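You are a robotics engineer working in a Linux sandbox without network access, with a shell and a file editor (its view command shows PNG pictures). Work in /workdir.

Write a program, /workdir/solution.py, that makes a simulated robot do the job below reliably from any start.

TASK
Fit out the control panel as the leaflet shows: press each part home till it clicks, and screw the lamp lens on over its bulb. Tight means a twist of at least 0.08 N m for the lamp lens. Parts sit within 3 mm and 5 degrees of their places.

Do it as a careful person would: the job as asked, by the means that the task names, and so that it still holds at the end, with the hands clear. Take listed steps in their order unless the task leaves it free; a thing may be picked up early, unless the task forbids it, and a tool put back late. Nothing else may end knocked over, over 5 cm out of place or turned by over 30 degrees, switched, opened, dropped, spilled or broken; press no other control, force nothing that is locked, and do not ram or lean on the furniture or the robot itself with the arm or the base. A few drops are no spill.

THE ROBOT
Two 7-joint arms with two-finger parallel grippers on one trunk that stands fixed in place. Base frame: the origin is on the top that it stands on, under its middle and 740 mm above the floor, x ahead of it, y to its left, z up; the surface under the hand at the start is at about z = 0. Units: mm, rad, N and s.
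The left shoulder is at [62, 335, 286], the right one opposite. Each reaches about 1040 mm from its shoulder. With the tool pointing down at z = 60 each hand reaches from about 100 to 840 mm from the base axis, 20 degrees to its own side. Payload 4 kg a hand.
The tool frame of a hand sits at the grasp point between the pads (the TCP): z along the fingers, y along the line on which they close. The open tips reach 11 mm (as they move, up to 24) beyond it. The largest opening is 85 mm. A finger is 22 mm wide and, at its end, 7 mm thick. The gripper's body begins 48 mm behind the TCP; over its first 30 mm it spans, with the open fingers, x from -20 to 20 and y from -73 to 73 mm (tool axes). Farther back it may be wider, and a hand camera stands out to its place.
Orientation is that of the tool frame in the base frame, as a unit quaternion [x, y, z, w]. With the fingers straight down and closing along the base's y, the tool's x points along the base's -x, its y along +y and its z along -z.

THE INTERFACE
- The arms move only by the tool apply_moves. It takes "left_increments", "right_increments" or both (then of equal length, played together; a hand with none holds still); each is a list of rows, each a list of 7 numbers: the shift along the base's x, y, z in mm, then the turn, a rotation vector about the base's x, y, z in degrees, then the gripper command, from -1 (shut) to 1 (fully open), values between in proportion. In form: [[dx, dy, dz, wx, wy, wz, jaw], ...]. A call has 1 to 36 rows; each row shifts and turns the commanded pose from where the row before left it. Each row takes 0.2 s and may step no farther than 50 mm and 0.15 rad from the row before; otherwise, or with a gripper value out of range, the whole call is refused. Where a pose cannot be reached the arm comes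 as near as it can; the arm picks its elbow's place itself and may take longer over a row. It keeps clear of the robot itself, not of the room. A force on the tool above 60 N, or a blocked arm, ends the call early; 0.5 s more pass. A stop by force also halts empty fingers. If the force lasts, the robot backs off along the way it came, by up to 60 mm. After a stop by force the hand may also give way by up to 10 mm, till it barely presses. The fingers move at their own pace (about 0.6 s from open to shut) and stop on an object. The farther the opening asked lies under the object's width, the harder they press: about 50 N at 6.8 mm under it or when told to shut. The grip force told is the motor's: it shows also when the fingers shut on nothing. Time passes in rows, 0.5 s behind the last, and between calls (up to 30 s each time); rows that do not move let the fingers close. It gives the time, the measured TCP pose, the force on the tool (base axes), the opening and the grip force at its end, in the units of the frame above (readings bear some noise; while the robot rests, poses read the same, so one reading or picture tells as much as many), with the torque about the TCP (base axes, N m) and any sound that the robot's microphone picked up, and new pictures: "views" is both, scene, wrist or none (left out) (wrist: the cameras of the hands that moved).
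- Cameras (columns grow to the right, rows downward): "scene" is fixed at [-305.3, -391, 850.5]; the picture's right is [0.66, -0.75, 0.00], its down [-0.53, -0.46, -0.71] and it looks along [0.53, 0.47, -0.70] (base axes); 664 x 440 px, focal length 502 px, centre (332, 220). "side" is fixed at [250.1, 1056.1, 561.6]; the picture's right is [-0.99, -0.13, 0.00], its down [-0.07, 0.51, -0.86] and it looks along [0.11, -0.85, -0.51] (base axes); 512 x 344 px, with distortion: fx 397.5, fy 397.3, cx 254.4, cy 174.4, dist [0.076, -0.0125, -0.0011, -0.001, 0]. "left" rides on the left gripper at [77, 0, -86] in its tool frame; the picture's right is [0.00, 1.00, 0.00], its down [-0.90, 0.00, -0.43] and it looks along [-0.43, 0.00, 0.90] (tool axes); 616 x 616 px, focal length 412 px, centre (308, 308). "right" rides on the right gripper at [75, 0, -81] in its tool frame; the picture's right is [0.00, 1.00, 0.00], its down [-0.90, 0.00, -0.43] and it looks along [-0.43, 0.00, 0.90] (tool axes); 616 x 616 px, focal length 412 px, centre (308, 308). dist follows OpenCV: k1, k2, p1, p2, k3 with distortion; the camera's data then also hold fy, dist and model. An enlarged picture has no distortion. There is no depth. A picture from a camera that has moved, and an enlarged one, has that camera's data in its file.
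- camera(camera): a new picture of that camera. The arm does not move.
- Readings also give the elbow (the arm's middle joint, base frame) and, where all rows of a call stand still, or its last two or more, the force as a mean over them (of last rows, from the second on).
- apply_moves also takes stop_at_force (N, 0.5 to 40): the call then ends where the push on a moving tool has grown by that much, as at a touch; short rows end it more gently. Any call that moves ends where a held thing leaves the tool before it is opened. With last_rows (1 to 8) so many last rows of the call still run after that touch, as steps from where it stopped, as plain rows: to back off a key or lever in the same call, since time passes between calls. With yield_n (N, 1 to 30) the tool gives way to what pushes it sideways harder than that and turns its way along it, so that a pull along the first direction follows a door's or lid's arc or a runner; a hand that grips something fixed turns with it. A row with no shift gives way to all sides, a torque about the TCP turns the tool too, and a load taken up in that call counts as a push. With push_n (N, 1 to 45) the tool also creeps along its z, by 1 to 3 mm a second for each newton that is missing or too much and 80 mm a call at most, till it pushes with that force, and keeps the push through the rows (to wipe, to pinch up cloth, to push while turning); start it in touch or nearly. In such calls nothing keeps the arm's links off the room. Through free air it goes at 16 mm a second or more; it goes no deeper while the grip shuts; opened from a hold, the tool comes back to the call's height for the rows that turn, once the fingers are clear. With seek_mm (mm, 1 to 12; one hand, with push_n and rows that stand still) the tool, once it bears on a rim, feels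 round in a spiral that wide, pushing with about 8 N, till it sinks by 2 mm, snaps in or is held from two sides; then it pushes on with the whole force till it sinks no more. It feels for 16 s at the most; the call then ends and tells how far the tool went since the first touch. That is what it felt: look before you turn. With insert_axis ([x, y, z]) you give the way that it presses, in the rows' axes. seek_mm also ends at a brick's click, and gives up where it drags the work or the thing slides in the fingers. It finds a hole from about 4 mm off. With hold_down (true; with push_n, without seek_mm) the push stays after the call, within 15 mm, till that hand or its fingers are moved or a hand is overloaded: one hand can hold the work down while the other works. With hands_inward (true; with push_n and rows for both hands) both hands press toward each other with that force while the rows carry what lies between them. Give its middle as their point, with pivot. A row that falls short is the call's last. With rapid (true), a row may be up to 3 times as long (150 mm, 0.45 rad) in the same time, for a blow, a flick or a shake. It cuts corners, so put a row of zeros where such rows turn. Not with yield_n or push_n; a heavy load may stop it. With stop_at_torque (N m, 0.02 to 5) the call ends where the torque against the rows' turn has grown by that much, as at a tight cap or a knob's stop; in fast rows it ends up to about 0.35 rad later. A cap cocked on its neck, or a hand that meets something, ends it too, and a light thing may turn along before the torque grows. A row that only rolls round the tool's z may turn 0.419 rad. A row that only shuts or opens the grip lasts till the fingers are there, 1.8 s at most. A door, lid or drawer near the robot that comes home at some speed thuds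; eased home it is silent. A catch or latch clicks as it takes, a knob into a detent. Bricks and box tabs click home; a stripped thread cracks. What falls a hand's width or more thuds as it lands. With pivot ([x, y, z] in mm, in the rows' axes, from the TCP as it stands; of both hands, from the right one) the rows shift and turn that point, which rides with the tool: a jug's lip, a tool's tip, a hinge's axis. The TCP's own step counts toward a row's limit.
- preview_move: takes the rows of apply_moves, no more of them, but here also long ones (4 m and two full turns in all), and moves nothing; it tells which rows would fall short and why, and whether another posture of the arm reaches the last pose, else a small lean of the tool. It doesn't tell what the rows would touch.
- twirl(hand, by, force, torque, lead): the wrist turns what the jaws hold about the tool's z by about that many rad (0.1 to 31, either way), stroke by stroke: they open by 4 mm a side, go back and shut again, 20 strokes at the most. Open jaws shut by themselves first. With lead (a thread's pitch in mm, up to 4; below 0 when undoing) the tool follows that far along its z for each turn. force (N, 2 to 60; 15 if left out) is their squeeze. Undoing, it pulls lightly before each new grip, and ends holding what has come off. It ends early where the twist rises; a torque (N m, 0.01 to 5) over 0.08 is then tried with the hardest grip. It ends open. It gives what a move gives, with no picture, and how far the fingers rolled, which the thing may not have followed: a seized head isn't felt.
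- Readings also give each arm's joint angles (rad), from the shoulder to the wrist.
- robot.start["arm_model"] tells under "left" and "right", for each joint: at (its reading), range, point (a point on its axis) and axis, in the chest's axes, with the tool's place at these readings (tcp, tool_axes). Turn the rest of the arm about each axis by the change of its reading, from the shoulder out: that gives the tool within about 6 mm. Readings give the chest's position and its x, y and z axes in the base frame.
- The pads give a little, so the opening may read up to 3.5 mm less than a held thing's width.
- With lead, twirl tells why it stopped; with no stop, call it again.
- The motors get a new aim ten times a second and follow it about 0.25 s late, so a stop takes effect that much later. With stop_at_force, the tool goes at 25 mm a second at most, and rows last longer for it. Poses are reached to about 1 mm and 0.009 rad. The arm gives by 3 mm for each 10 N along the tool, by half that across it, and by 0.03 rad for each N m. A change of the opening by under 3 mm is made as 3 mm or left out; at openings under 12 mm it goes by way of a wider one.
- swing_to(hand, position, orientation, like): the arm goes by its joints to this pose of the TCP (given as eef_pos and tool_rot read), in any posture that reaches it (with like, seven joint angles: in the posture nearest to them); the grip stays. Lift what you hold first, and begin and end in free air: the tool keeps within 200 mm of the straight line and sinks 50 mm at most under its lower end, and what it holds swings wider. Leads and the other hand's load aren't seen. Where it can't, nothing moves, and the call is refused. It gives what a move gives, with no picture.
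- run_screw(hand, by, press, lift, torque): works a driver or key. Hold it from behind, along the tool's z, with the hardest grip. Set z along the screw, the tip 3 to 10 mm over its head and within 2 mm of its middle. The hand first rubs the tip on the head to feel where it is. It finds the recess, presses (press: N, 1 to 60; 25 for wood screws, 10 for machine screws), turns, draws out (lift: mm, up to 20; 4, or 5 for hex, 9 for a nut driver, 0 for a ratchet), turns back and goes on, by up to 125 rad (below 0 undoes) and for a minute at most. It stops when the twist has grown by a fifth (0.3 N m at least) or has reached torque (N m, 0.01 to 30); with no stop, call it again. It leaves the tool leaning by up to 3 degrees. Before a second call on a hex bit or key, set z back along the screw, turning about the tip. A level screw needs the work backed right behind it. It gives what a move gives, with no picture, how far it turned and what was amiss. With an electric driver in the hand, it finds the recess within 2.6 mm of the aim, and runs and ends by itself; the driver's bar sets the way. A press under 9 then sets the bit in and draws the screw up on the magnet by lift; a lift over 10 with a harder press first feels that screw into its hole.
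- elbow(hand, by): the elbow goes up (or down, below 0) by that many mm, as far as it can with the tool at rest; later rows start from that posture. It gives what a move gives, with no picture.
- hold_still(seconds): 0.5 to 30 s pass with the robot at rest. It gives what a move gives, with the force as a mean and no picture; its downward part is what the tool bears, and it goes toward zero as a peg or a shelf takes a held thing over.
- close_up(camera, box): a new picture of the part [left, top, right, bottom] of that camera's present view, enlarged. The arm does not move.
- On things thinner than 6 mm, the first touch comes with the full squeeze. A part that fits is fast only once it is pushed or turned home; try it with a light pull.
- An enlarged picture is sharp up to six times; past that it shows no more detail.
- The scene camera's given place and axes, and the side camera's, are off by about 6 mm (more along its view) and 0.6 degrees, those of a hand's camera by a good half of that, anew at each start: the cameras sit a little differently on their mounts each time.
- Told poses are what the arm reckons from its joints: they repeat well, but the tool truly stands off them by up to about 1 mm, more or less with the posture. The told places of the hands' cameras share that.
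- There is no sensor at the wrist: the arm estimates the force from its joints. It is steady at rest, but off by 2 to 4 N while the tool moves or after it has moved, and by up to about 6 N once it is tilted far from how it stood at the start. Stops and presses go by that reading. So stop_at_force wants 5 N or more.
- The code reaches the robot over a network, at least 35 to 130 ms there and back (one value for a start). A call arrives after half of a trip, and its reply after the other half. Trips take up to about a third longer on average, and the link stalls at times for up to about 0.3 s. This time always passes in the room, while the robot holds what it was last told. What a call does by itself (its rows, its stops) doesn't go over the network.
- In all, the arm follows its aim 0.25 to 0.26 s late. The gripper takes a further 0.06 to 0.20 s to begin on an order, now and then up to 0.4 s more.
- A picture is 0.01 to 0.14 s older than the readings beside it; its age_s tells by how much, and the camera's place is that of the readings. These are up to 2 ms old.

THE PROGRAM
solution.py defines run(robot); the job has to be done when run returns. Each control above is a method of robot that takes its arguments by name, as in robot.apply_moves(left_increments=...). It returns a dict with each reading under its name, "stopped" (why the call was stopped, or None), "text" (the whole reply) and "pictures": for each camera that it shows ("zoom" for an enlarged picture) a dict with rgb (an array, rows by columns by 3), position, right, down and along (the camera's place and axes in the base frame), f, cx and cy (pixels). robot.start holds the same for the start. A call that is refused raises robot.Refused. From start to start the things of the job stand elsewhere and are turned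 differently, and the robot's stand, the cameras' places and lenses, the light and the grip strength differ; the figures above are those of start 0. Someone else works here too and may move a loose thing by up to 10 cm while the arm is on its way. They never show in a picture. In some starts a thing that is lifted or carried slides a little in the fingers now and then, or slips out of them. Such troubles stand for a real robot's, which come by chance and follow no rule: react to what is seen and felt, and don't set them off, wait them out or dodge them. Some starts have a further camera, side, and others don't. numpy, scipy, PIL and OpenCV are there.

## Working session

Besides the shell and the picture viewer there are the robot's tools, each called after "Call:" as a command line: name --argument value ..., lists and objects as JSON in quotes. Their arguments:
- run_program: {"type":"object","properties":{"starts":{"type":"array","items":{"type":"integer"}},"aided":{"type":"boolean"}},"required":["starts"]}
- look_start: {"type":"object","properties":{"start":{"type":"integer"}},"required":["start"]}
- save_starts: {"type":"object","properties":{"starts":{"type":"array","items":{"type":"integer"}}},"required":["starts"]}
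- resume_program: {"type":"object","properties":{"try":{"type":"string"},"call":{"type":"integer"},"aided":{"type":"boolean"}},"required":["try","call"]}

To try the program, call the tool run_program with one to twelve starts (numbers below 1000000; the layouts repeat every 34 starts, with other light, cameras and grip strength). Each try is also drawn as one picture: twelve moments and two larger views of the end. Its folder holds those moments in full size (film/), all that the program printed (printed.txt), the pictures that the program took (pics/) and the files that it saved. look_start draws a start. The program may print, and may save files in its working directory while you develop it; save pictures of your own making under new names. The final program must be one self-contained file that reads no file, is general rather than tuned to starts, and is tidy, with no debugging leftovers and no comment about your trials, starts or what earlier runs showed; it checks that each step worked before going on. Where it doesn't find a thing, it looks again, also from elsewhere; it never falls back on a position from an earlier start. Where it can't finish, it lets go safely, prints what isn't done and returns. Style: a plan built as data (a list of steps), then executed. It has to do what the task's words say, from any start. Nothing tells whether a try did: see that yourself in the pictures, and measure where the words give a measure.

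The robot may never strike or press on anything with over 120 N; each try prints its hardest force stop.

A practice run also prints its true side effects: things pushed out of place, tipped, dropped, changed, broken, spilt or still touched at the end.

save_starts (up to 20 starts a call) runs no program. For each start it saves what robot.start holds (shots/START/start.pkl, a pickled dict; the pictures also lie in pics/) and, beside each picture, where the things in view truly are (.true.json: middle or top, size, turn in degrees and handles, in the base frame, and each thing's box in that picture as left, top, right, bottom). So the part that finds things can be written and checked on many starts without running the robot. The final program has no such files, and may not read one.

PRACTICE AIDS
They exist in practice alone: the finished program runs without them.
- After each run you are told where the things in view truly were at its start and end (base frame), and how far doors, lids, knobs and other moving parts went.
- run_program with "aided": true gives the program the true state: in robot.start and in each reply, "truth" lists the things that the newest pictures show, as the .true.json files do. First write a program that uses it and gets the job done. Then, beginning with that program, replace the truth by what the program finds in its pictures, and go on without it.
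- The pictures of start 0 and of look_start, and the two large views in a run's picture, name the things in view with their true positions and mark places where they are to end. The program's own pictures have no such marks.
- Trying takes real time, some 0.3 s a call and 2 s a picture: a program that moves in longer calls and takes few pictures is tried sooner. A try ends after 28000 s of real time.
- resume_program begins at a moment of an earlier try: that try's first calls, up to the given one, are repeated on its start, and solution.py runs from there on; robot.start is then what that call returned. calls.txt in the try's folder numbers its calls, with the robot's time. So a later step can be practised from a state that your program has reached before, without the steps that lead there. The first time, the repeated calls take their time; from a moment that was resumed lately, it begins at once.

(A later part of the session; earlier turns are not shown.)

```bash
cd /workdir && cat src/65_choices.py src/45_grips.py src/70_eyes.py
```

```text
# How far above its seat a part is when it first can touch the panel's fittings.
LEAD_IN = {"link plug": 8.8, "fuse": 10.5, "timer": 10.0, "relay": 8.2, "bulb": 9.0, "lens": 27.0,
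           "green button": 8.3, "black button": 8.3, "red button": 8.3}
STAND_OFF = 45.0
PEEP = 58.0
STEEPEST = 62.0
STANDS_UPRIGHT = ("relay", "timer", "lens", "green button", "black button", "red button")
STANDS_ON_TOP = ("link plug", "fuse", "relay", "timer", "green button", "black button")


def slant_of(tools):
    return np.degrees(np.arccos(np.clip(-tools[..., 2, 2], -1, 1)))


def pick_chain(tool):
    """The straight way in to a grip, from where the hand looks at the part."""
    return [backed(tool, max(70, (92 - tool[2, 3]) / -tool[2, 2])), tool]


def seat_chain(kind, tool):
    return [raised(tool, LEAD_IN[kind] + 60), tool]


def over_bench(grips, T):
    """Which grips on a part at the pose T keep the gripper off the bench's top."""
    good, up = np.zeros(len(grips), bool), (T @ grips["pose"])[:, 2]
    for width in np.unique(grips["width"]):
        own, blocks = grips["width"] == width, closing_blocks(width, 5)
        low = up[own, 3:] + up[own, :3] @ blocks[:, :3].T - blocks[:, 15]
        for k in range(3):
            low -= np.abs(up[own, :3] @ blocks[:, 3 * k + 3:3 * k + 6].T) * blocks[:, 12 + k]
        good[own] = (low[:, :2].min(1) > 1.5) & (low[:, 2:].min(1) > 6)
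    return good


def layings(part, grip):
    """The poses, at the origin, in which a part can be laid down from a grip; the best first."""
    closing, options = grip["pose"][:3, 1], []
    side, rolls = np.cross(Z, closing), part.kind not in SYMMETRY
    for up, stands, merit in ((Z, part.kind in STANDS_UPRIGHT, 1.5), (Z * -1, part.kind in STANDS_ON_TOP, -1.5),
                              (side, True, -rolls), (-side, True, -rolls)):
        R = frame(up, closing).T
        T = pose(R, Z * -(part.model.corners @ R[2]).min())
        if stands and slant_of(T @ grip["pose"]) < STEEPEST and over_bench(grip[None], raised(T, 3))[0]:
            options.append((merit - slant_of(T @ grip["pose"]) / 45, T))
    return [T for _, T in sorted(options, key=lambda option: -option[0])]


def best_of_each(grips, scores):
    """The best grip of each attitude and width with its score, the best first."""
    order = np.argsort(-scores)[:np.isfinite(scores).sum()]
    keys = np.column_stack([grips["pose"][order, :3, 1:3].reshape(-1, 6).round(2) + 0.0, grips["width"][order]])
    return [(scores[k], grips[k]) for k in order[np.sort(np.unique(keys, axis=0, return_index=True)[1])]]


class Choices:
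    """Chooses grips, hands and places for bringing one part to one seat, or just out of the way."""

    def __init__(self, rig, bench, part, seat=None, without=()):
        self.rig, self.bench, self.part, self.seat = rig, bench, part, seat
        self.grips = grips_of(part.kind, part.model)
        self.obstacles = np.vstack([bench.obstacles([part, *without]), TRUNK, rig.columns])
        self.fixed, self.costs = rig.fixed(), {}

    def cost(self, hand, chain):
        """The effort of going to a chain of straight moves; infinite where the arm can't follow it."""
        key = hand, *(chain[-1][:3] * [10, 10, 10, 0.05]).round().ravel()
        if key not in self.costs:
            self.costs[key] = (self.rig.posture_for(hand, chain, self.fixed) or [np.inf])[0]
        return self.costs[key]

    def seating(self, hand, grip, step=None):
        """The best pose of the part in its seat for this hand and grip, or None."""
        options = []
        for T in self.seat @ np.array(spins(self.part.kind, step)):
            cost = self.cost(hand, seat_chain(self.part.kind, T @ grip["pose"]))
            if np.isfinite(cost) and (room := grip_room(grip[None], T, self.obstacles, 4.5, 10)[0]) > 0.5:
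                options.append((cost - room / 3, T))
        return min(options, key=lambda option: option[0])[1] if options else None

    def takeover(self, taker, held, like=None):
        """The score and the grip by which a hand best takes the part from the other, to fit it; or None."""
        grips = self.grips[self.grips["fits"]]
        giver = np.vstack([placed(backed(held["pose"], d), closing_blocks(held["width"], 4.5)) for d in (0, 15, 40)])
        room = grip_room(grips, HERE, giver, 4.5)
        scores = (grips["merit"] + np.minimum(room, 4.5) / 10 - slant_of(grips["pose"]) / 50
                  - 3 * np.maximum(-0.5 - grips["pose"][:, :3, 2] @ held["pose"][:3, 2], 0))
        if like is not None:
            scores += 0.5 * (turn_between(grips["pose"], like) < 22)
        for score, grip in best_of_each(grips, np.where(room > 1.5, scores, -np.inf))[:14]:
            way = placed(np.array([backed(grip["pose"], d) for d in (12, 28, STAND_OFF)]), closing_blocks(grip["width"], 4.5))
            if clearance(way, giver, 3).min() > 1.5 and self.seating(taker, grip) is not None:
                return score, grip
        return None

    def candidates(self, usable, bonus, looking):
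        """Grips by which the part can be taken where it lies, with their scores."""
        tools = self.part.pose @ self.grips["pose"]
        scores = self.grips["merit"] + bonus - 0.4 * (slant_of(tools) / 45) ** 2
        if looking:
            scores += 0.15 * (turn_between(tools, self.rig.tool(looking)) < 22)
        usable = np.flatnonzero(usable & (slant_of(tools) < STEEPEST))
        usable = usable[over_bench(self.grips[usable], self.part.pose)]
        room = grip_room(self.grips[usable], self.part.pose, self.obstacles)
        scores = np.where(room > 0.8, scores[usable] + 0.25 * np.sqrt(np.clip(room, 0, 4)), -np.inf)
        return best_of_each(self.grips[usable], scores)

    def pick(self, looking=None):
        """The best hand and grip for picking the part up, and what follows: fit, pass or shift."""
        bare, wide, options = self.grips["bare"], self.grips["width"] > 26, []
        ways = [("shift", True, -0.6)]
        if self.seat is not None:
            pin_side = self.grips["pose"][:, 2, 0] < 0.3
            spared = np.where(wide, 0.7 + np.clip(bare, -5, 20) / 70, np.minimum(bare, 20) / 20)
            ways = [("fit", self.grips["fits"], 1.0), ("pass", ((bare > 9) | wide) & pin_side, spared - 0.6)] + ways
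        for way, usable, bonus in ways:
            for score, grip in self.candidates(usable, bonus, looking)[:40]:
                if score < max([option[0] for option in options], default=-np.inf):
                    break
                chain = pick_chain(self.part.pose @ grip["pose"])
                path = placed(np.array(between(*chain, 15.0)[:-1]), closing_blocks(grip["width"], LEAST_SPARE))
                peep = placed(chain[0], gripper_blocks(min(max(PEEP, grip["width"] + 16), OPEN)))
                if (clearance(path, self.obstacles, 2).min() < 0.8 or clearance(peep, self.obstacles, 4)[0] < 3
                        or way == "shift" and not layings(self.part, grip)):
                    continue
                for hand in HANDS:
                    cost = self.cost(hand, chain)
                    cost += max(np.linalg.norm(self.part.middle - self.rig.arms[hand].shoulder) - 550, 0) / 50
                    if not np.isfinite(cost) or way == "fit" and self.seating(hand, grip) is None:
                        continue
                    if taking := (self.takeover(OTHER[hand], grip) if way == "pass" else [1.3]):
                        loss = 0.02 * cost + 0.05 * (hand != looking) + 0.6 * max(1.3 - taking[0], 0)
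                        options.append((score - loss, hand, grip, way))
        return max(options, key=lambda option: option[0])[1:] if options else None

    def meeting(self, giver, taking):
        """The pose of the giving hand at which the other one can come in to its grip, or None."""
        taker, relative = OTHER[giver], inverse(self.part.grip["pose"]) @ taking["pose"]
        vee = frame(-Z - relative[:3, 2] - 0.01 * X, Z - relative[:3, 2])
        facing = frame(Z, -SIDE[giver] * Y)
        angles = grid_of(range(-60, 61, 20), (-30, -15, 0, 15, 30), (-60, -30, 0, 30, 60)).reshape(-1, 3)
        turns = Rotation.from_euler("ZXY", angles, degrees=True).as_matrix() @ facing @ vee.T
        places = grid_of((260, 330, 400), range(-300, 301, 75), (115, 150, 200, 260)).reshape(-1, 3)
        beside = np.abs(apply(inverse(self.bench.panel.pose), places)[:, 1]) > 200
        merit = (-places[:, 2] / 50 + beside - np.linalg.norm(places - self.rig.tool(giver)[:3, 3], axis=1) / 400)[:, None]
        merit = (merit - np.abs(angles) @ [0.01, 0.02, 0.02]).ravel()
        tools = poses_of(np.tile(turns, (len(places), 1, 1)), places.repeat(len(turns), 0))
        for hand, own in ((giver, tools), (taker, tools @ backed(relative, STAND_OFF / 2))):
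            span = np.linalg.norm(own[:, :3, 3] - 290 * own[:, :3, 2] - self.rig.arms[hand].shoulder, axis=1)
            merit -= np.maximum(np.abs(span - 480) - 170, 0) / 15
        pair = np.vstack([self.rig.hand_blocks(giver), placed(relative, gripper_blocks(OPEN))])
        order = np.argsort(-merit)[:600]
        order, options = order[clearance(placed(tools[order], pair), np.vstack([self.fixed, LOW_AIR]), 30) > 25], []
        for k in order[:150]:
            chains = {giver: [tools[k], backed(tools[k], 70)], taker: [backed(tools[k] @ relative, STAND_OFF + 15), tools[k] @ relative]}
            postures = {hand: self.rig.posture_for(hand, chains[hand], self.fixed) for hand in HANDS}
            if all(postures.values()):
                left, right = (self.rig.links(hand, postures[hand][1])[0] for hand in HANDS)
                if clearance(left, right[0], 40)[0] > 35:
                    options.append((merit[k] - 0.3 * sum(cost for cost, _ in postures.values()), tools[k]))
            if len(options) == 12:
                break
        return max(options, key=lambda option: option[0])[1] if options else None

    def resting(self):
        """A free place on the bench where the part in the hand can be laid, as the tool's pose; or None."""
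        part, grip = self.part, self.part.grip
        spots = apply(self.bench.panel.pose, grid_of(range(-220, 240, 20), range(-500, 501, 20), [0]).reshape(-1, 3))
        free = clearance(rod(spots, spots + 80 * Z, 1)[:, None], self.obstacles, 75)
        merit = free / 25 - np.linalg.norm(spots - part.middle, axis=1) / 400
        for arm in self.rig.arms.values():
            merit += 1.5 * (np.abs(np.linalg.norm((spots - arm.shoulder)[:, :2], axis=1) - 480) < 185)
        order = np.argsort(-merit)
        for T, spot in itertools.product(layings(part, grip), spots[order][free[order] > part.model.radius + 8][:25]):
            options = []
            for yaw in range(0, 360, 45):
                laid = pose(turn(Z, yaw), spot) @ shift(*-apply(T, part.model.middle)[:2]) @ T
                if grip_room(grip[None], laid, self.obstacles, 8, 12)[0] > 10:
                    options.append((self.cost(part.hand, pick_chain(laid @ grip["pose"])), laid @ grip["pose"]))
            if options and np.isfinite(min(cost for cost, _ in options)):
                return min(options, key=lambda option: option[0])[1]
        return None
# Where pads may bear on a part: the closing axis, the width, half the face's breadth, the face's span along
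# the part's axis, and the span that the pads must keep to.
ANYWHERE = (-99, 99)
FACES = {
    "link plug": [(X, 14, 18, (1, 18), ANYWHERE), (Y, 38, 6, (1, 18), ANYWHERE)],
    "fuse": [(Y, 18, 19, (12, 26), (13, 99)), (X, 44, 6, (12, 26), (13, 99)),
             (X, 54, 10, (1, 10), ANYWHERE), (Y, 24, 25, (1, 10), ANYWHERE)],
    "timer": [(X, 44, 20, (1, 44), ANYWHERE), (Y, 44, 20, (1, 44), ANYWHERE)],
    "relay": [(X, 28, 10, (0, 35), ANYWHERE), (Y, 22, 13, (0, 35), ANYWHERE)],
    "bulb": [(Y, 14, 4, (0, 11), ANYWHERE), (Y, 9, 3.5, (-7.5, -1), (-99, -0.7))],
    "lens": [(Y, 29, 5, (0, 28), ANYWHERE)],
    "green button": [(Y, 27, 5, (0, 15), ANYWHERE)],
    "black button": [(Y, 27, 5, (0, 15), ANYWHERE)],
    "red button": [(Y, 40, 5, (9, 17.5), ANYWHERE)],
}
# By how many degrees a part may be turned about its axis and still be the same.
SYMMETRY = {"link plug": 180, "fuse": 180, "timer": 360, "relay": 180}
ROUND = 30
LEAST_SPARE = 3.0
GRIP = [("pose", float, (4, 4)), ("width", float), ("merit", float), ("bare", float), ("fits", bool)]


def spins(kind, step=None):
    return [pose(turn(Z, angle)) for angle in range(0, 360, step or SYMMETRY.get(kind, ROUND))]


def tidied(kind, T, like=None):
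    """The pose that looks the same as T and lies nearest to another; round parts else get a level y axis."""
    if kind not in SYMMETRY:
        level = np.cross(Z, T[:3, 2]) + 1e-3 * Y if like is None else like[:3, 1]
        return pose(frame(T[:3, 2], level), T[:3, 3])
    return T if like is None else max((T @ spin for spin in spins(kind)), key=lambda S: S[:3, 0] @ like[:3, 0])


def grips_of(kind, model):
    """All ways to hold a part: the tool's pose in the part's frame, the width, how well the pads bear,
    how much of the part's top stays bare, and whether the grip serves for fitting the part."""
    batches, top = [], model.middle[2] + model.size[2] / 2
    for (closing, width, half, span, bounds), angle, side in itertools.product(FACES[kind], range(-165, 181, 15), (1, -1)):
        R = frame(turn(closing, angle) @ -Z, side * closing)
        patch = grid_of(np.linspace(-half, half, 9), np.linspace(*span, 16))
        patch = (patch[..., :1] * np.cross(closing, Z) + patch[..., 1:] * Z) @ R
        middle, nearest = patch.mean((0, 1)), patch[..., 2].min()
        tips = grid_of(middle[0] + np.arange(-18, 19, 2), [0], nearest + np.arange(4.5, 34, 1.5)).reshape(-1, 3)
        under = patch - tips[:, None, None]
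        under = (np.abs(under[..., 0]) < 11) & (under[..., 2] < -0.5)
        even = (under & under[:, ::-1]).mean((1, 2))
        area = 2 * half * np.ptp(span) * ((even + under.mean((1, 2))) / 2 if kind in SYMMETRY else even)
        heights = (tips[:, None] + [[-11, 0, 0], [11, 0, 0], [-11, 0, -37], [11, 0, -37]]) @ R[2]
        good = ((area > 35) & (heights.min(1) > bounds[0]) & (heights.max(1) < bounds[1])
                & (tips[:, 2] - (model.corners @ R[:, 2]).min() < 42))
        aside = np.abs(tips[:, 0] - middle[0])
        batch = np.zeros(good.sum(), GRIP)
        batch["pose"] = poses_of(np.tile(R, (len(tips), 1, 1)), (tips - Z * tip_reach(width)) @ R.T)[good]
        batch["width"] = width
        batch["merit"] = (np.sqrt(np.minimum(area / 320, 1)) - aside / 200)[good]
        batch["bare"] = top - heights.max(1)[good]
        batch["fits"] = (abs(angle) <= (0 if kind == "lens" else 30)) & (aside < 1)[good] & (heights.min(1) > 1.5)[good]
        batches.append(batch)
    grips = np.concatenate(batches)
    if kind in SYMMETRY:
        return grips
    turns = np.array(spins(kind)[:180 // ROUND]).repeat(len(grips), 0)
    grips = np.tile(grips, 180 // ROUND)
    grips["pose"] = turns @ grips["pose"]
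    return grips


def closing_blocks(width, spare):
    """The room that the gripper takes while it closes on a part from this much to spare on either side."""
    opening = min(width + 2 * spare, OPEN)
    blocks = gripper_blocks(opening)
    blocks[:, 2] += tip_reach(width) - tip_reach(opening)
    blocks[:2, 1] -= np.sign(blocks[:2, 1]) * (opening - width) / 4
    blocks[:2, 13] += (opening - width) / 4
    return blocks


def grip_room(grips, T, obstacles, spare=LEAST_SPARE, most=6.0):
    """For each grip on a part at the pose T, how far the gripper stays from the obstacles."""
    room = np.zeros(len(grips))
    for width in np.unique(grips["width"]):
        own, blocks = np.flatnonzero(grips["width"] == width), closing_blocks(width, spare)
        room[own] = clearance(placed(T @ grips["pose"][own], blocks[:2]), obstacles, most)
        own = own[room[own] > 0]
        if len(own):
            room[own] = np.minimum(room[own], clearance(placed(T @ grips["pose"][own], blocks[2:]), obstacles, most + 1) - 1)
    return room


def widest_spare(grip, T, obstacles):
    """How far the fingers can open beyond a grip without coming nearer to anything."""
    need = min(grip_room(grip[None], T, obstacles)[0] - 0.1, 2.5)
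    return next((spare for spare in (8.0, 6.0, 4.5) if grip_room(grip[None], T, obstacles, spare)[0] > need), LEAST_SPARE)
CLEAR_SIGHT = unit([-0.2, 0, 1])
AHEAD, ACROSS = (180, 150, 210), (90, -90, 60, -60)
FIRST_LOOKS = ((310, 110, (90, 135)), (330, 300, (180, 135)), (200, 0, (180, 90)))


class Eyes:
    """Takes pictures with the hands' cameras and keeps the knowledge of the bench up to date."""

    def __init__(self, rig, bench):
        self.rig, self.bench, self.cameras = rig, bench, {}
        for hand in HANDS:
            view = View(rig.reading["pictures"][hand], hand, 1e3)
            self.cameras[hand] = Camera(inverse(rig.tool(hand)) @ view.told, view.f, view.centre, view.rgb)

    def look(self, hand, spot=None, radius=0.0):
        """A view of everything, or an enlarged one of what lies around a spot."""
        rig, camera = self.rig, self.cameras[hand]
        rig.call("hold_still", seconds=0.5)
        box, distance = np.r_[0, 0, camera.size], 480.0
        if spot is not None:
            pixel, distance = camera.project(apply(camera.pose @ inverse(rig.tool(hand) @ camera.pose @ self.bench.mounts[hand]), spot))
            half = int(np.clip(radius * camera.f / distance, 52, camera.size.min() / 2))
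            pixel = np.clip(pixel.round(), half, camera.size - half)
            box = np.r_[pixel - half, pixel + half]
        view = View(rig.robot.close_up(camera=hand, box=[int(side) for side in box])["pictures"]["zoom"], hand, distance)
        view.robot = screens(rig.own_blocks())
        return view

    def face(self, spot, distance, hands, yaws, tilt=0.0):
        """Bring one of these hands' cameras to where it sees the spot above the fingers; gives the hand or None."""
        options, fixed = [], self.rig.fixed()
        for hand, yaw in itertools.product(hands, yaws):
            R = turn(Z, yaw) @ DOWN @ turn(Y, -tilt)
            tool = pose(R, spot - R @ (self.cameras[hand].eye + distance * CLEAR_SIGHT))
            best = self.rig.posture_for(hand, [tool], fixed)
            if best and clearance(placed(tool, self.rig.hand_blocks(hand)), fixed, 30)[0] > 25 and self.in_sight(spot, tool, hand):
                options.append((best[0] + max(-SIDE[hand] * tool[1, 3], 0) / 100, hand, tool))
        for _, hand, tool in sorted(options, key=lambda option: option[0])[:2]:
            try:
                self.rig.visit(hand, [tool])
                self.rig.set_jaw(hand, OPEN)
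                other = self.rig.body(OTHER[hand], self.rig.joints(OTHER[hand]))
                if clearance(other, rod(spot, tool[:3, 3], 1)[None], 100)[0] < 0.25 * distance:
                    self.rig.park(OTHER[hand])
                return hand
            except Trouble:
                continue
        return None

    def in_sight(self, spot, tool, hand):
        """Whether neither the leaflet nor the robot's stand would hide the spot."""
        eye = apply(tool, self.cameras[hand].eye)
        tall = np.vstack([TRUNK, self.rig.columns] + [thing.blocks for thing in self.bench.furniture[:1]])
        return clearance(rod(eye, spot + 45 * unit(eye - spot), 1)[None], tall, 1)[0] > 0

    def find_panel(self):
        views = []
        for x, y, yaws in FIRST_LOOKS:
            for hand in HANDS:
                if self.face(np.array([x, SIDE[hand] * y, 0.0]), 480, [hand], [SIDE[hand] * yaw for yaw in yaws]):
                    views.append(self.look(hand))
            if views and self.bench.find_panel(views):
                return views
        raise Trouble("the panel is nowhere to be seen")

    def sweep(self, stations):
        """Views of places on the bench, each given with the camera's distance, the hand's yaws and its tilt."""
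        views = []
        for place, distance, yaws, tilt in stations:
            if hand := self.face(place, distance, HANDS, yaws, tilt):
                views.append(self.look(hand))
        return views

    def stations(self, places, distance, yaws, tilt=0.0):
        """Stations for a sweep over places that are given from the panel's middle."""
        return [(apply(self.bench.panel.pose, (x, y, 0)), distance, yaws, tilt) for x, y in places]

    def overview(self):
        stations = []
        for s in (1, -1):
            stations += self.stations([(150, s * 110), (-190, s * 150), (-190, s * 440), (110, s * 420)], 480, AHEAD)
            stations += self.stations([(-20, s * 400)], 480, ACROSS[:2])
        return stations

    def survey(self):
        """Find the panel, calibrate the cameras on it, and find the furniture and the parts."""
        bench = self.bench
        views = self.find_panel()
        for hand in HANDS:
            s = SIDE[hand]
            for x, y, yaw in ((0, 0, s * 90), (-20, s * 70, 180), (0, -s * 20, -s * 90)):
                if self.face(apply(bench.panel.pose, (x, y, 20)), 300, [hand], (yaw, yaw - 25, yaw + 25)):
                    views.append(self.look(hand))
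        bench.calibrate(views)
        views += self.sweep(self.overview())
        bench.find_furniture(views)
        bench.find_parts(views)

    def tours(self):
        """Sweeps for a search: around the leads, in the panel, over the whole bench, and from ever other sides."""
        leads, self.bench.leads = self.bench.leads[-2:], []
        yield [(lead, 330, yaws, 0) for lead in leads for yaws in (AHEAD + (0,), ACROSS, (135, -135, 45, -45))]
        yield [station for yaws in (AHEAD, (90, 60), (-90, -60)) for station in self.stations([(0, 80), (0, -80)], 250, yaws)]
        yield self.overview() + self.stations([(0, 0)], 400, AHEAD)
        rows = [[(x, y) for y in range(-540, 541, 216)] for x in (190, -30, -230)]
        for yaws, tilt in ((AHEAD, 0), (ACROSS, 15), ((135, -135, 0), 25)):
            yield self.stations(rows[0] + rows[1][::-1] + rows[2], 330, yaws, tilt)

    def search(self, kinds):
        """Look till no part of these kinds is missing, or there is nowhere left to look."""
        for stations in self.tours():
            if not any(map(self.bench.missing, kinds)):
                break
            if views := self.sweep(stations):
                self.bench.review(views)
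                self.bench.find_parts(views)

    def study(self, part, seen):
        """A close view of a part from above, from a side that the views so far lack; or None."""
        ways = [np.degrees(np.arctan2(*(view.eye - part.middle)[1::-1])) + 180 for view in seen]
        yaws = sorted(range(0, 360, 45), key=lambda yaw: sum(math.cos(math.radians(yaw - way)) for way in ways))
        for distance, choice in itertools.product((230, 320), (yaws[:3], yaws)):
            if hand := self.face(part.middle, distance, HANDS, choice):
                return self.look(hand, part.middle, part.model.radius + 30)
        return None
```

```bash
cd /workdir && cat src/55_bench.py && cat dry.py
```

```text
BENCH_LOW, BENCH_HIGH = np.array([-395.0, -648.0]), np.array([410.0, 648.0])
HERE = np.eye(4)
TOP = block((350, 0, -100), (1600, 2800, 200))
# Beside the panel's origin: the wall, and what may stand on the neighbours' benches.
SURROUNDINGS = np.array([block((620, 0, 500), (400, 2800, 1000))]
                        + [block((100, s * 1000, 65), (1200, 680, 130)) for s in (-1, 1)]
                        + [block((350, s * 1000, 140), (500, 680, 280)) for s in (-1, 1)])
UNSEEN = np.array([block((350, 0, 30), (1000, 2400, 60)), block((700, 0, 140), (520, 1300, 290)),
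                   block((900, 0, 500), (360, 2400, 1000))])


class Thing:
    def __init__(self, kind, model, T):
        self.kind, self.model, self.pose = kind, model, T
        self.seat = self.hand = self.grip = None
        self.failures = 0

    @property
    def middle(self):
        return apply(self.pose, self.model.middle)

    @property
    def blocks(self):
        return placed(self.pose, self.model.blocks)


def flat_poses(xs, ys, yaws):
    grid = grid_of(xs, ys, np.radians(yaws)).reshape(-1, 3)
    return poses_of(Rotation.from_rotvec(grid * Z).as_matrix(), grid * [1, 1, 0])


class Bench:
    """What is known of the bench: the panel, the furniture around it and the parts."""

    def __init__(self):
        self.models = {kind: Model(solids, 120 if kind == "bulb" else 240, "button" in kind)
                       for kind, solids in part_solids().items()}
        self.panel_model = Model(panel_solids(), 1000)
        self.panel, self.furniture, self.parts, self.leads, self.refuted = None, [], [], [], []
        self.mounts = {hand: np.eye(4) for hand in HANDS}
        self.casts = {hand: np.zeros(2) for hand in HANDS}

    def things(self, without=()):
        return [thing for thing in [self.panel] + self.furniture + self.parts if thing and thing not in without]

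    def obstacles(self, without=()):
        return np.vstack([thing.blocks for thing in self.things(without) if not thing.hand])

    def room(self):
        """Everything that the arms must keep clear of."""
        if not self.furniture:
            return np.vstack([TOP, UNSEEN])
        return np.vstack([TOP, placed(self.panel.pose, SURROUNDINGS), self.obstacles()])

    def seat(self, kind, number):
        return self.panel.pose @ shift(*SEATS[kind][number])

    def loose(self, kind=None):
        return [part for part in self.parts if part.seat is None and kind in (None, part.kind)]

    def in_panel(self, part):
        return not part.hand and (np.abs(apply(inverse(self.panel.pose), part.middle)[:2]) < (118, 165)).all()

    def lose(self, part):
        """Forget a part, but not where to begin looking for it."""
        self.parts.remove(part)
        self.leads.append(part.middle * [1, 1, 0])

    def scenery(self, without=()):
        if self.panel:
            top = [box("wood", *(BENCH_LOW + BENCH_HIGH) / 2, -30, (*(BENCH_HIGH - BENCH_LOW), 30))], self.panel.pose
        else:
            top = [box("wood", 330, 0, -30, (700, 1000, 30))], HERE
        return [top] + [(thing.model.solids, thing.pose) for thing in self.things(without)]

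    def prepare(self, views, without=()):
        """Bring views up to date with the calibration and with what is known."""
        for view in views:
            view.cast = self.casts.get(view.hand, view.cast)
            view.mounted(self.mounts.get(view.hand, HERE)).expect(self.scenery(without))
        return views

    def balance(self, views, material):
        """Learn the colour cast of each camera from a material that fills much of its pictures."""
        for hand in {view.hand for view in views}:
            own = [view for view in views if view.hand == hand]
            hues = np.vstack([np.dstack(view.tones()[:2])[view.label == MATERIALS.index(material)] for view in own])
            hues, cast = hues - COLOURS[material][:2], np.zeros(2)
            for tolerance in (0.18, 0.12, 0.1, 0.08):
                alike = hues[np.linalg.norm(hues - cast, axis=1) < tolerance]
                cast = np.median(alike, axis=0) if len(alike) > 2000 else cast
            self.casts[hand] = own[0].cast + cast

    def find_panel(self, views):
        self.balance(self.prepare(views), "wood")
        self.prepare(views)
        model, poses = self.panel_model, flat_poses(np.arange(200, 451, 14), np.arange(-400, 401, 14), (-12, 0, 12))
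        poses, _ = climb(model, best_poses(model, poses, views, 12), views, spread_of((8, 8, 0), (0, 0, 5)), keep=0.7)
        if max(self.panel_in(view, poses[0])[1] for view in views) > 0.5:
            self.panel = Thing("panel", model, poses[0])
        return self.panel

    def panel_in(self, view, T):
        """The panel's pose as one view has it, and the share of its edges that show."""
        if evidence(self.panel_model, T[None], view)[2, 0] < 15000:
            return T, 0
        poses, _ = climb(self.panel_model, [T] * 5, [view], spread_of((6, 6, 10), (0.3, 0.3, 1)), 11, 24, keep=0.8)
        return fit(self.panel_model, poses[0], [view], (3, 2, 1.5, 1), spread_of(10, 1))

    def calibrate(self, views):
        """Find the panel's exact pose together with the true places of the hands' cameras."""
        T, used, found = self.panel.pose, [], []
        for view in self.prepare(views, [self.panel]):
            seen, share = self.panel_in(view, T)
            if share > 0.5:
                used.append(view)
                found.append(find_edges(self.panel_model, seen, view, 1))
        for view in used:
            view.mounted(HERE)
        self.panel.pose, state = adjust(found, used, T, T, spread_of((30, 30, 1.5), (0.1, 0.1, 10)),
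                                        (30, 10, 3, 1, 0.5, 0.3, 0.3), mounts=True)
        self.mounts = {"left": nudge(state[-12:-6]), "right": nudge(state[-6:])}
        self.balance(self.prepare(used), "grey")
        return used

    def find_furniture(self, views):
        """The leaflet behind the panel and the wooden holder on either side of it."""
        self.furniture = []
        self.prepare(views)
        for kind, solids, xs, ys in (("leaflet", leaflet_solids(), (120, 260), (-160, 160)),
                                     ("holder", holder_solids(140), (-160, 120), (230, 450)),
                                     ("holder", holder_solids(124), (-120, 160), (-450, -230))):
            model = Model(solids, 500)
            poses = self.panel.pose @ flat_poses(np.arange(*xs, 12), np.arange(*ys, 12), (-16, -8, 0, 8, 16))
            near = self.best_views(views, model, self.panel.pose @ shift(np.mean(xs), np.mean(ys)), 5)
            poses, _ = climb(model, best_poses(model, poses, near, 24), near, spread_of((9, 9, 0), (0, 0, 4)), 10, keep=0.8)
            T, share = fit(model, poses[0], near, (3, 2, 1.5), spread_of((5, 5, 0.1), (0.05, 0.05, 3)))
            self.furniture.append(Thing(kind, model, T))

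    @staticmethod
    def best_views(views, model, T, count):
        """The views that show most of a thing at this pose, with different directions preferred."""
        middle = apply(T, model.middle)
        ways = unit([view.eye - middle for view in views])
        points = apply(T, model.points[::4]) * [1, 1, 0] + Z * np.maximum(apply(T, model.points[::4])[:, 2:], 3)
        shown = np.array([view.lookup(points)[1].mean() for view in views])
        merit = shown ** 3 * [view.f / np.linalg.norm(view.eye - middle) for view in views] * (shown > 0.25)
        chosen = []
        while len(chosen) < count and merit.max() > 0:
            chosen.append(views[merit.argmax()])
            way, merit[merit.argmax()] = ways[merit.argmax()], 0
            merit *= np.clip(np.linalg.norm(ways - way, axis=1) / 0.5, 0.3, 1)
        return chosen

    def blobs(self, kind, views, count):
        """Places where the views agree on the colour of this kind of part."""
        model, step = self.models[kind], 4.0
        grid = grid_of(*(np.arange(a, b, step) for a, b in zip(BENCH_LOW, BENCH_HIGH - 40)), model.size.min() * 0.7 + np.array([0, 13, 26]))
        grid = apply(self.panel.pose, grid)
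        total, seen = np.zeros((2, *grid.shape[:-1]), np.float32)
        for view in views:
            gain = FAVOUR[MATERIALS.index(model.solids[0].material), 2:4].max(0).take(view.tone) - view.usual
            width = max(3, round(0.6 * np.median(model.size) * view.scale))
            pixel, shown = view.lookup(grid)
            total += shown * np.maximum(cv2.blur(np.maximum(gain, -0.6), (width, width)), -0.5)[pixel]
            seen += shown
        mean = total / (seen + 0.7)
        level, mean, places = mean.argmax(2), mean.max(2), []
        while len(places) < count and mean.max() > 0.15:
            i, j = np.unravel_index(mean.argmax(), mean.shape)
            places.append(grid[i, j, level[i, j]])
            mean[np.linalg.norm(grid[:, :, 0, :2] - places[-1][:2], axis=2) < max(14, 0.75 * model.radius)] = 0
        return places

    @staticmethod
    def trust(model, T, share, views):
        """How well the views bear out a pose; parts that are truly there come to about 1."""
        colours, edges, area = sum(evidence(model, T[None], view) for view in views)[:, 0]
        return 0.5 * colours / (area + 100) + 0.8 * share

    def missing(self, kind):
        return len(SEATS[kind]) - sum(part.kind == kind for part in self.parts)

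    def comb(self, kind, views, count):
        """Places in the panel and on the holders where the outline of this kind of part shows best."""
        model, seeds = self.models[kind], []
        for thing in [self.panel] + [thing for thing in self.furniture if thing.kind == "holder"]:
            step = 1.5 + model.radius / 10
            spots = grid_of(*(np.arange(a - 8, b + 8, step) for a, b in zip(thing.model.low[:2], thing.model.high[:2])), [0]).reshape(-1, 3)
            for solid in thing.model.solids:
                spots[(np.abs(spots - solid.block[:3])[:, :2] < (solid.high - solid.low)[:2] / 2 + 2).all(1) & (spots[:, 2] < solid.high[2]), 2] = solid.high[2]
            spots = apply(thing.pose, spots + Z * model.size.min() / 2)
            for tile in np.array_split(spots, 1 + len(spots) // 1500):
                near = self.best_views(views, model, pose(None, tile.mean(0)), 3)
                turns = np.array([turn(Z, yaw) @ turn(Y, 90) for yaw in range(0, 360, 30)])
                if near:
                    poses = best_poses(model, centred(model, np.tile(turns, (len(tile), 1, 1)), tile.repeat(len(turns), 0)), near, 25)
                    poses, scores = climb(model, poses, near, spread_of(2.5, 12), 6, 16)
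                    seeds += [(score / len(near), apply(T, model.middle)) for score, T in zip(scores, poses)]
        places = []
        for _, place in sorted(seeds, key=lambda seed: -seed[0]):
            if len(places) < count and all(np.linalg.norm(place - other) > model.radius for other in places):
                places.append(place)
        return places

    def plausible(self, part):
        """Whether a part rests on something without being inside it."""
        others = self.things([part])
        hard = np.vstack([thing.blocks for thing in others if thing.kind not in ("leaflet", "holder")])
        lowest = apply(part.pose, part.model.corners)[:, 2].min()
        touch = clearance(part.blocks, np.vstack([thing.blocks for thing in others]), 10)[0]
        return clearance(part.blocks[:1], hard, 1)[0] > -4 and min(lowest, touch) < 5

    def review(self, views):
        """Forget the loose parts that fresh views don't show where they were."""
        self.prepare(views, self.loose())
        for part in self.loose():
            near = [view for view in self.best_views(views, part.model, part.pose, 3) if view.lookup(part.middle + 10 * Z)[1]]
            if near and not part.hand:
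                poses, _ = climb(part.model, [part.pose] * 3, near, spread_of(2, 4), 5, 16)
                if self.trust(part.model, *sharpen(part.model, poses[:1], near), near) < 0.45:
                    self.lose(part)

    def find_parts(self, views):
        """Add the parts that the views show and that are not known yet; the plainest colours come last."""
        self.prepare(views)
        plain = ("timer", "fuse", "black button", "bulb")
        for kinds, search, least in ((("relay", "red button", "lens", "link plug", "green button"), self.blobs, 0.65),
                                     (plain[:2], self.blobs, 0.7), (plain[2:], self.blobs, 0.85), (plain, self.comb, 0.6)):
            found = []
            for kind in filter(self.missing, kinds):
                model = self.models[kind]
                for place in search(kind, views, self.missing(kind) + 3):
                    near = self.best_views(views, model, pose(None, place - model.middle), 4)
                    if near:
                        T, share = locate(model, place, near)
                        found.append((self.trust(model, T, share, near), Thing(kind, model, T)))
            for trust, part in sorted(found, key=lambda entry: -entry[0]):
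                doubt = any(kind == part.kind and np.linalg.norm(place - part.middle) < 20 for kind, place in self.refuted)
                if trust > least + 0.4 * doubt and self.missing(part.kind) and self.plausible(part):
                    self.parts.append(part)
                    for view in views:
                        view.draw(part.model.solids, part.pose)
            for view in views:
                view.explain()
"""dry.py S [run/call]: whole job on a kinematic stand-in with vision stubbed out; logs to dry/S/log.txt"""
import sys,os,pickle,glob
S=int(sys.argv[1]);os.makedirs(f'/workdir/dry/{S}',exist_ok=True);os.chdir(f'/workdir/dry/{S}')
for _f in sorted(glob.glob('/workdir/src/*.py'))+['/workdir/tail.py','/workdir/fake.py']: exec(compile(open(_f).read(),_f,'exec'))
checkpoint=lambda rig:None
class Dry(Fake):
    held={}
    def apply_moves(s,**k):
        s.r=dict(s.r,heard=None,stopped=None);super().apply_moves(**k);w=WORK[0]
        for h in HANDS:
            if h+'_increments' not in k: continue
            if k[h+'_increments'][-1][6]>-1: s.held.pop(h,None)
            elif h not in s.held and GRASP: s.held[h]=GRASP.pop()
            if h in s.held: s.r[h+'_grip_width']=s.held[h]
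        if 'push_n' in k: s.r['heard']='snap'
        return s.r
    def twirl(s,hand,**k):
        s.held.pop(hand,None);s.r=dict(s.r,stopped='twist',**{'fingers rolled':18,hand+'_grip_width':43});return s.r
    def swing_to(s,*a,**k): s.r=dict(s.r,heard=None,stopped=None);return super().swing_to(*a,**k)
    def hold_still(s,seconds): s.r=dict(s.r,heard=None,stopped=None);return s.r
GRASP=[];_g=Work.grasp
def grasp(self,part,hand,grip,outer): GRASP[:]=[float(grip['width'])];return _g(self,part,hand,grip,outer)
Work.grasp=grasp
class V:
    number=0
    def __init__(s,T): s.eye=T[:3,3]
Eyes.look=lambda self,hand,*a:V(self.rig.tool(hand))
Work.inspect=lambda self,part,views:None
Work.inspect_held=lambda self,part,views:None
Work.aim=lambda self,part,home:home
Work.sits=lambda self,part,hand:0
Eyes.search=lambda self,kinds:None
def survey(w):
    B=w.bench
    if len(sys.argv)>2: st=pickle.load(open('/workdir/'+sys.argv[2],'rb'));st=st[0] if isinstance(st,tuple) else st;P,F,parts=st['panel'],st['furniture'],[p[:2] for p in st['parts']]
    else: P,_,_,F,parts=pickle.load(open(f'/workdir/found_{S}.pkl','rb'))
    B.panel=Thing('panel',B.panel_model,P)
    B.furniture=[Thing(k,Model(so),t) for (k,t),so in zip(F,(leaflet_solids(),holder_solids(140),holder_solids(124)))]
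    B.parts=[Thing(k,B.models[k],tidied(k,T)) for k,T in parts]
    if 'HOOK' in os.environ: exec(open('/workdir/'+os.environ['HOOK']).read(),globals(),dict(B=B,w=w))
Work.survey=survey
r=Dry(S);run(r);_print(S,'sim',round(r.r['clock']),'calls',NCALL[0],'cpu',round(time.process_time()))
```

```bash
cd /workdir && sed -n 335,372p runs/016_start22/log.txt | cut -c1-260; ls runs | tail -20
```

```text
 > pass_over link plug [118. 200.  77.] right
 > put_down link plug [118. 200.  77.] right
  [297 530s] apply right d[ 2.4 -0.2  0.4] n1 jaw0  -> [119.5 199.8  96.2] F[ 0. -1. -1.] w38.1/58  
  [298 534s] apply right d[  0.   -0.  -60.2] n13 jaw0 {'stop_at_force': 8} -> [119.9 200.2  35.6] F[-0. -1.  1.] w38.1/58  
  [299 535s] apply right d[ -0.4  -0.4 -11.1] n6 jaw0 {'stop_at_force': 6} -> [119.1 199.5  26.2] F[-0. -2.  4.] w38.1/58  
  [300 536s] apply right d[0. 0. 0.] n1 jaw48  -> [118.9 199.2  24.7] F[ 0. -2.  1.] w47.7/0  
  [301 537s] apply right d[ 0.   0.  71.3] n2 jaw48  -> [118.9 199.2  96.3] F[ 0. -1. -0.] w47.7/0  
!!! press in link plug 1 of 2: no grip brings the link plug to its seat
 > pick_up link plug [388.  32.  33.] None
  [303 541s] apply right d[0. 0. 0.] n1 jaw58  -> [118.9 199.1  96.1] F[ 0. -1. -0.] w57.6/0  
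  [304 543s] apply right d[ 269.1 -167.    26.8] n8 jaw58  -> [388.1  31.8 122.6] F[-1. -1.  0.] w57.6/0  
  view 38 right [388.  32.  33.]
  [307 550s] apply right d[ -58.1 -592.   216.6] n16 jaw58  -> [ 330.8 -559.3  339.1] F[-0. -2. -0.] w57.6/0  
  [308 554s] apply left d[  36.4 -504.6 -165.1] n14 jaw47  -> [366.5  56.3 173.8] F[-0.  1.  1.] w46.4/0  
  [309 555s] apply left d[0. 0. 0.] n1 jaw85  -> [366.5  56.3 173.8] F[-0.  1.  1.] w85.1/0  
  view 39 left [388.  32.  33.]
  [312 560s] apply left d[22.6  7.3 -0.1] n7 jaw85  -> [389.1  63.5 174. ] F[-0.  0.  0.] w85.1/0  
  view 40 left [388.  32.  33.]
  inspect link plug v[38, 39, 40] trust 0.70 share 0.82 moved [0.2 0.6 1.7] turned 11.3 TRUTH off [2.  0.5 0.1] tilt 11/3 
  [315 568s] apply left d[-59.  496.3 165.9] n14 jaw85  -> [330.2 559.7 339.9] F[-0.  1.  1.] w85.1/0  
  [316 572s] apply right d[  40.1  594.4 -216. ] n16 jaw58  -> [370.   34.4 123.8] F[ 0. -2. -1.] w57.6/0  
  view 41 right [388.  33.  35.]
  inspect link plug v[39, 40, 41] trust 0.73 share 0.85 moved [ 0.  -0.1  0.3] turned 0.3 TRUTH off [2.  0.4 0.4] tilt 12/3 
  [319 577s] apply right d[ 0.4  0.4 -0.7] n1 jaw58  -> [371.   35.5 122.9] F[ 0. -2. -1.] w57.6/0  
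  [320 578s] apply right d[0. 0. 0.] n1 jaw30  -> [371.   35.5 122.7] F[-0. -2. -1.] w29.6/0  
  [321 582s] apply right d[ 13.3  -2.4 -68.1] n14 jaw30 {'stop_at_force': 9} -> [384.8  32.7  53.6] F[ 0. -1.  1.] w29.6/0  
  [322 583s] apply right d[0. 0. 0.] n1 jaw0  -> [382.1  32.4  53.6] F[-3. -1.  2.] w14.4/58  
  grasp link plug right w14 merit 0.89 fits True slant 11 None
  [323 584s] apply right d[-14.    1.9  69.1] n2 jaw0  -> [381.8  36.7  63.5] F[3. 4. 1.] w14.1/58 stopped in row 2 (right hand): the force on the tool passed its limit at 128 N (the readings are from after th [('heard', 'pop'), ('stops so far', '1, the hardes
!!! press in link plug 1 of 2: the right hand didn't get to [368.  34. 123.]: stopped in row 2 (right hand): the force on the tool passed its limit at 128 N (the readings are from after the stop); the commanded pose is now the measured one
  [325 588s] apply right d[-13.6   1.8  67.1] n2 jaw0  -> [367.1  33.4 123.5] F[ 1. -0. -1.] w14.1/58  [('stops so far', '1, the hardest at 128 N')]
  [326 589s] apply right d[20.9 -1.9 -2.2] n2 jaw0  -> [388.1  31.9 121.1] F[-0. -1. -1.] w14.1/58  [('stops so far', '1, the hardest at 128 N')]
  [327 590s] apply right d[ -0.1  -0.4 -47.8] n2 jaw0  -> [388.2  31.7  72.6] F[ 1. -1.  1.] w14.1/58  [('stops so far', '1, the hardest at 128 N')]
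  view 42 right [388.  32.  39.]
  inspect_held link plug v[42] trust 0.87 share 0.61 moved [ 0.1 -4.3  4.3] turned 0.2 TRUTH off [ 0.4 -6.3 -6.5] tilt 0/3 
  aim link plug shift [ 0.  -0.2 -0.3] tool [387.8  35.7  47.9] slant 0
  [330 593s] apply right d[ 0.   0.  48.9] n2 jaw0  -> [389.   31.1 121.7] F[-0. -1. -0.] w14.1/58  [('stops so far', '1, the hardest at 128 N')]
 > pass_over link plug [389.  27. 107.] right
009_start14
009_start16
009_start18
009_start24
009_start28
009_start5
009_start6
009_start7
009_start9
010_start0
011_start0
012_start0
012_start28
012_start5
013_start0
014_start22
015_start0
015_start22
016_start0
016_start22
```

```bash
cd /workdir && grep -n -B7 -A4 "push_n" runs/016_start22/log.txt | cut -c1-230 | head -70
```

```text
91-  [102 204s] apply right d[ 0.6  0.6 -0.4] n1 jaw0  -> [388.2  33.4 120.1] F[ 0. -2.  0.] w14.1/58  
92-  [103 204s] apply right d[ -0.   -1.1 -47.5] n2 jaw0  -> [388.9  32.1  73.1] F[-0. -1. -0.] w14.1/58  
93-  view 23 right [388.  32.  39.]
94-  inspect_held link plug v[23] trust 1.02 share 0.81 moved [0.2 0.1 0.3] turned 0.5 TRUTH off [-0.5  0.9  0.3] tilt 1/1 
95-  aim link plug shift [-0.1 -0.2 -0.1] tool [387.7  32.2  51.3] slant 2
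96-  [106 207s] apply right d[-0.9  0.3 -9.3] n1 jaw0  -> [387.4  32.6  63.9] F[-0. -1. -0.] w14.1/58  
97-  [107 209s] apply right d[  0.3  -0.4 -15.6] n8 jaw0 {'stop_at_force': 10} -> [387.7  32.9  59.8] F[-1. -1.  1.] w14.1/57 stopped in row 7 (right hand): TOUCH; the commanded pose now l 
98:  [108 226s] apply right d[0. 0. 0.] n1 jaw0 {'push_n': 15, 'seek_mm': 3} -> [387.2  32.1  59.3] F[-0.  4.  8.] w14.1/58  [('the right tool went since the first touch', [-0.3, -0.4, -0.5])]
99-  [109 227s] apply right d[ 0.   0.  61.3] n2 jaw0  -> [384.5  27.9 116.2] F[ 1. -1. -0.] w14.1/57  
100-!!! press in link plug 1 of 2: the right hand didn't get to [387.  32. 121.]: out of reach
101-  [111 230s] apply right d[0.  0.  4.7] n1 jaw0  -> [385.1  27.9 120.3] F[ 1. -0. -1.] w14.1/58  
102-  [112 231s] apply right d[ 2.8  4.4 -0. ] n1 jaw0  -> [388.   32.2 120.4] F[ 0. -1. -1.] w14.1/58  
--
110-  [119 238s] apply right d[0.2 0.5 0. ] n1 jaw0  -> [387.7  33.5 120.6] F[ 1. -1. -1.] w14.1/58  
111-  [120 239s] apply right d[  0.1  -0.8 -48.5] n2 jaw0  -> [387.9  32.1  72.1] F[ 1. -1.  1.] w14.1/58  
112-  view 25 right [388.  32.  39.]
113-  inspect_held link plug v[25] trust 1.02 share 0.78 moved [0.1 0.5 0.3] turned 0.5 TRUTH off [-0.3  0.9  1.3] tilt 1/2 
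114-  aim link plug shift [ 0.  -0.2 -0.1] tool [387.6  32.2  50.9] slant 3
115-  [123 241s] apply right d[ 0.   0.2 -8.3] n1 jaw0  -> [387.8  32.2  63.6] F[ 1. -1.  2.] w14.1/58  
116-  [124 243s] apply right d[ -0.2   0.  -15.7] n8 jaw0 {'stop_at_force': 10} -> [387.4  33.7  58.8] F[0. 1. 1.] w14.1/58 stopped in row 7 (right hand): TOUCH; the commanded pose now l 
117:  [125 253s] apply right d[0. 0. 0.] n1 jaw0 {'push_n': 15, 'seek_mm': 3} -> [385.6  33.3  57.9] F[1. 0. 2.] w14.1/58 stopped in row 1 (right hand): it sank and bears again, or is held from two sides; the commanded pose is now
118:  [126 255s] apply right d[0. 0. 0.] n8 jaw0 {'push_n': 20} -> [385.5  33.3  57.5] F[-4. -4. 20.] w14.1/58  
119:  [127 257s] apply right d[0. 0. 0.] n8 jaw0 {'push_n': 32} -> [386.2  32.8  53.6] F[-6. -8. 31.] w14.1/58  [('heard', 'snap')]
120-  [128 258s] apply right d[0. 0. 0.] n1 jaw24  -> [386.1  32.6  53.5] F[ 0. -0.  1.] w23.7/0  
121-  [129 260s] apply right d[ 0.   0.  66.6] n2 jaw24  -> [385.5  33.4 105.4] F[-1. -0. -1.] w23.7/0  
122-!!! press in link plug 1 of 2: the right hand didn't get to [386.  33. 120.]: out of reach
123-  [131 263s] apply right d[ 0.   0.  15.1] n1 jaw24  -> [385.3  33.1 120.1] F[-1. -0. -1.] w23.7/0  
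```

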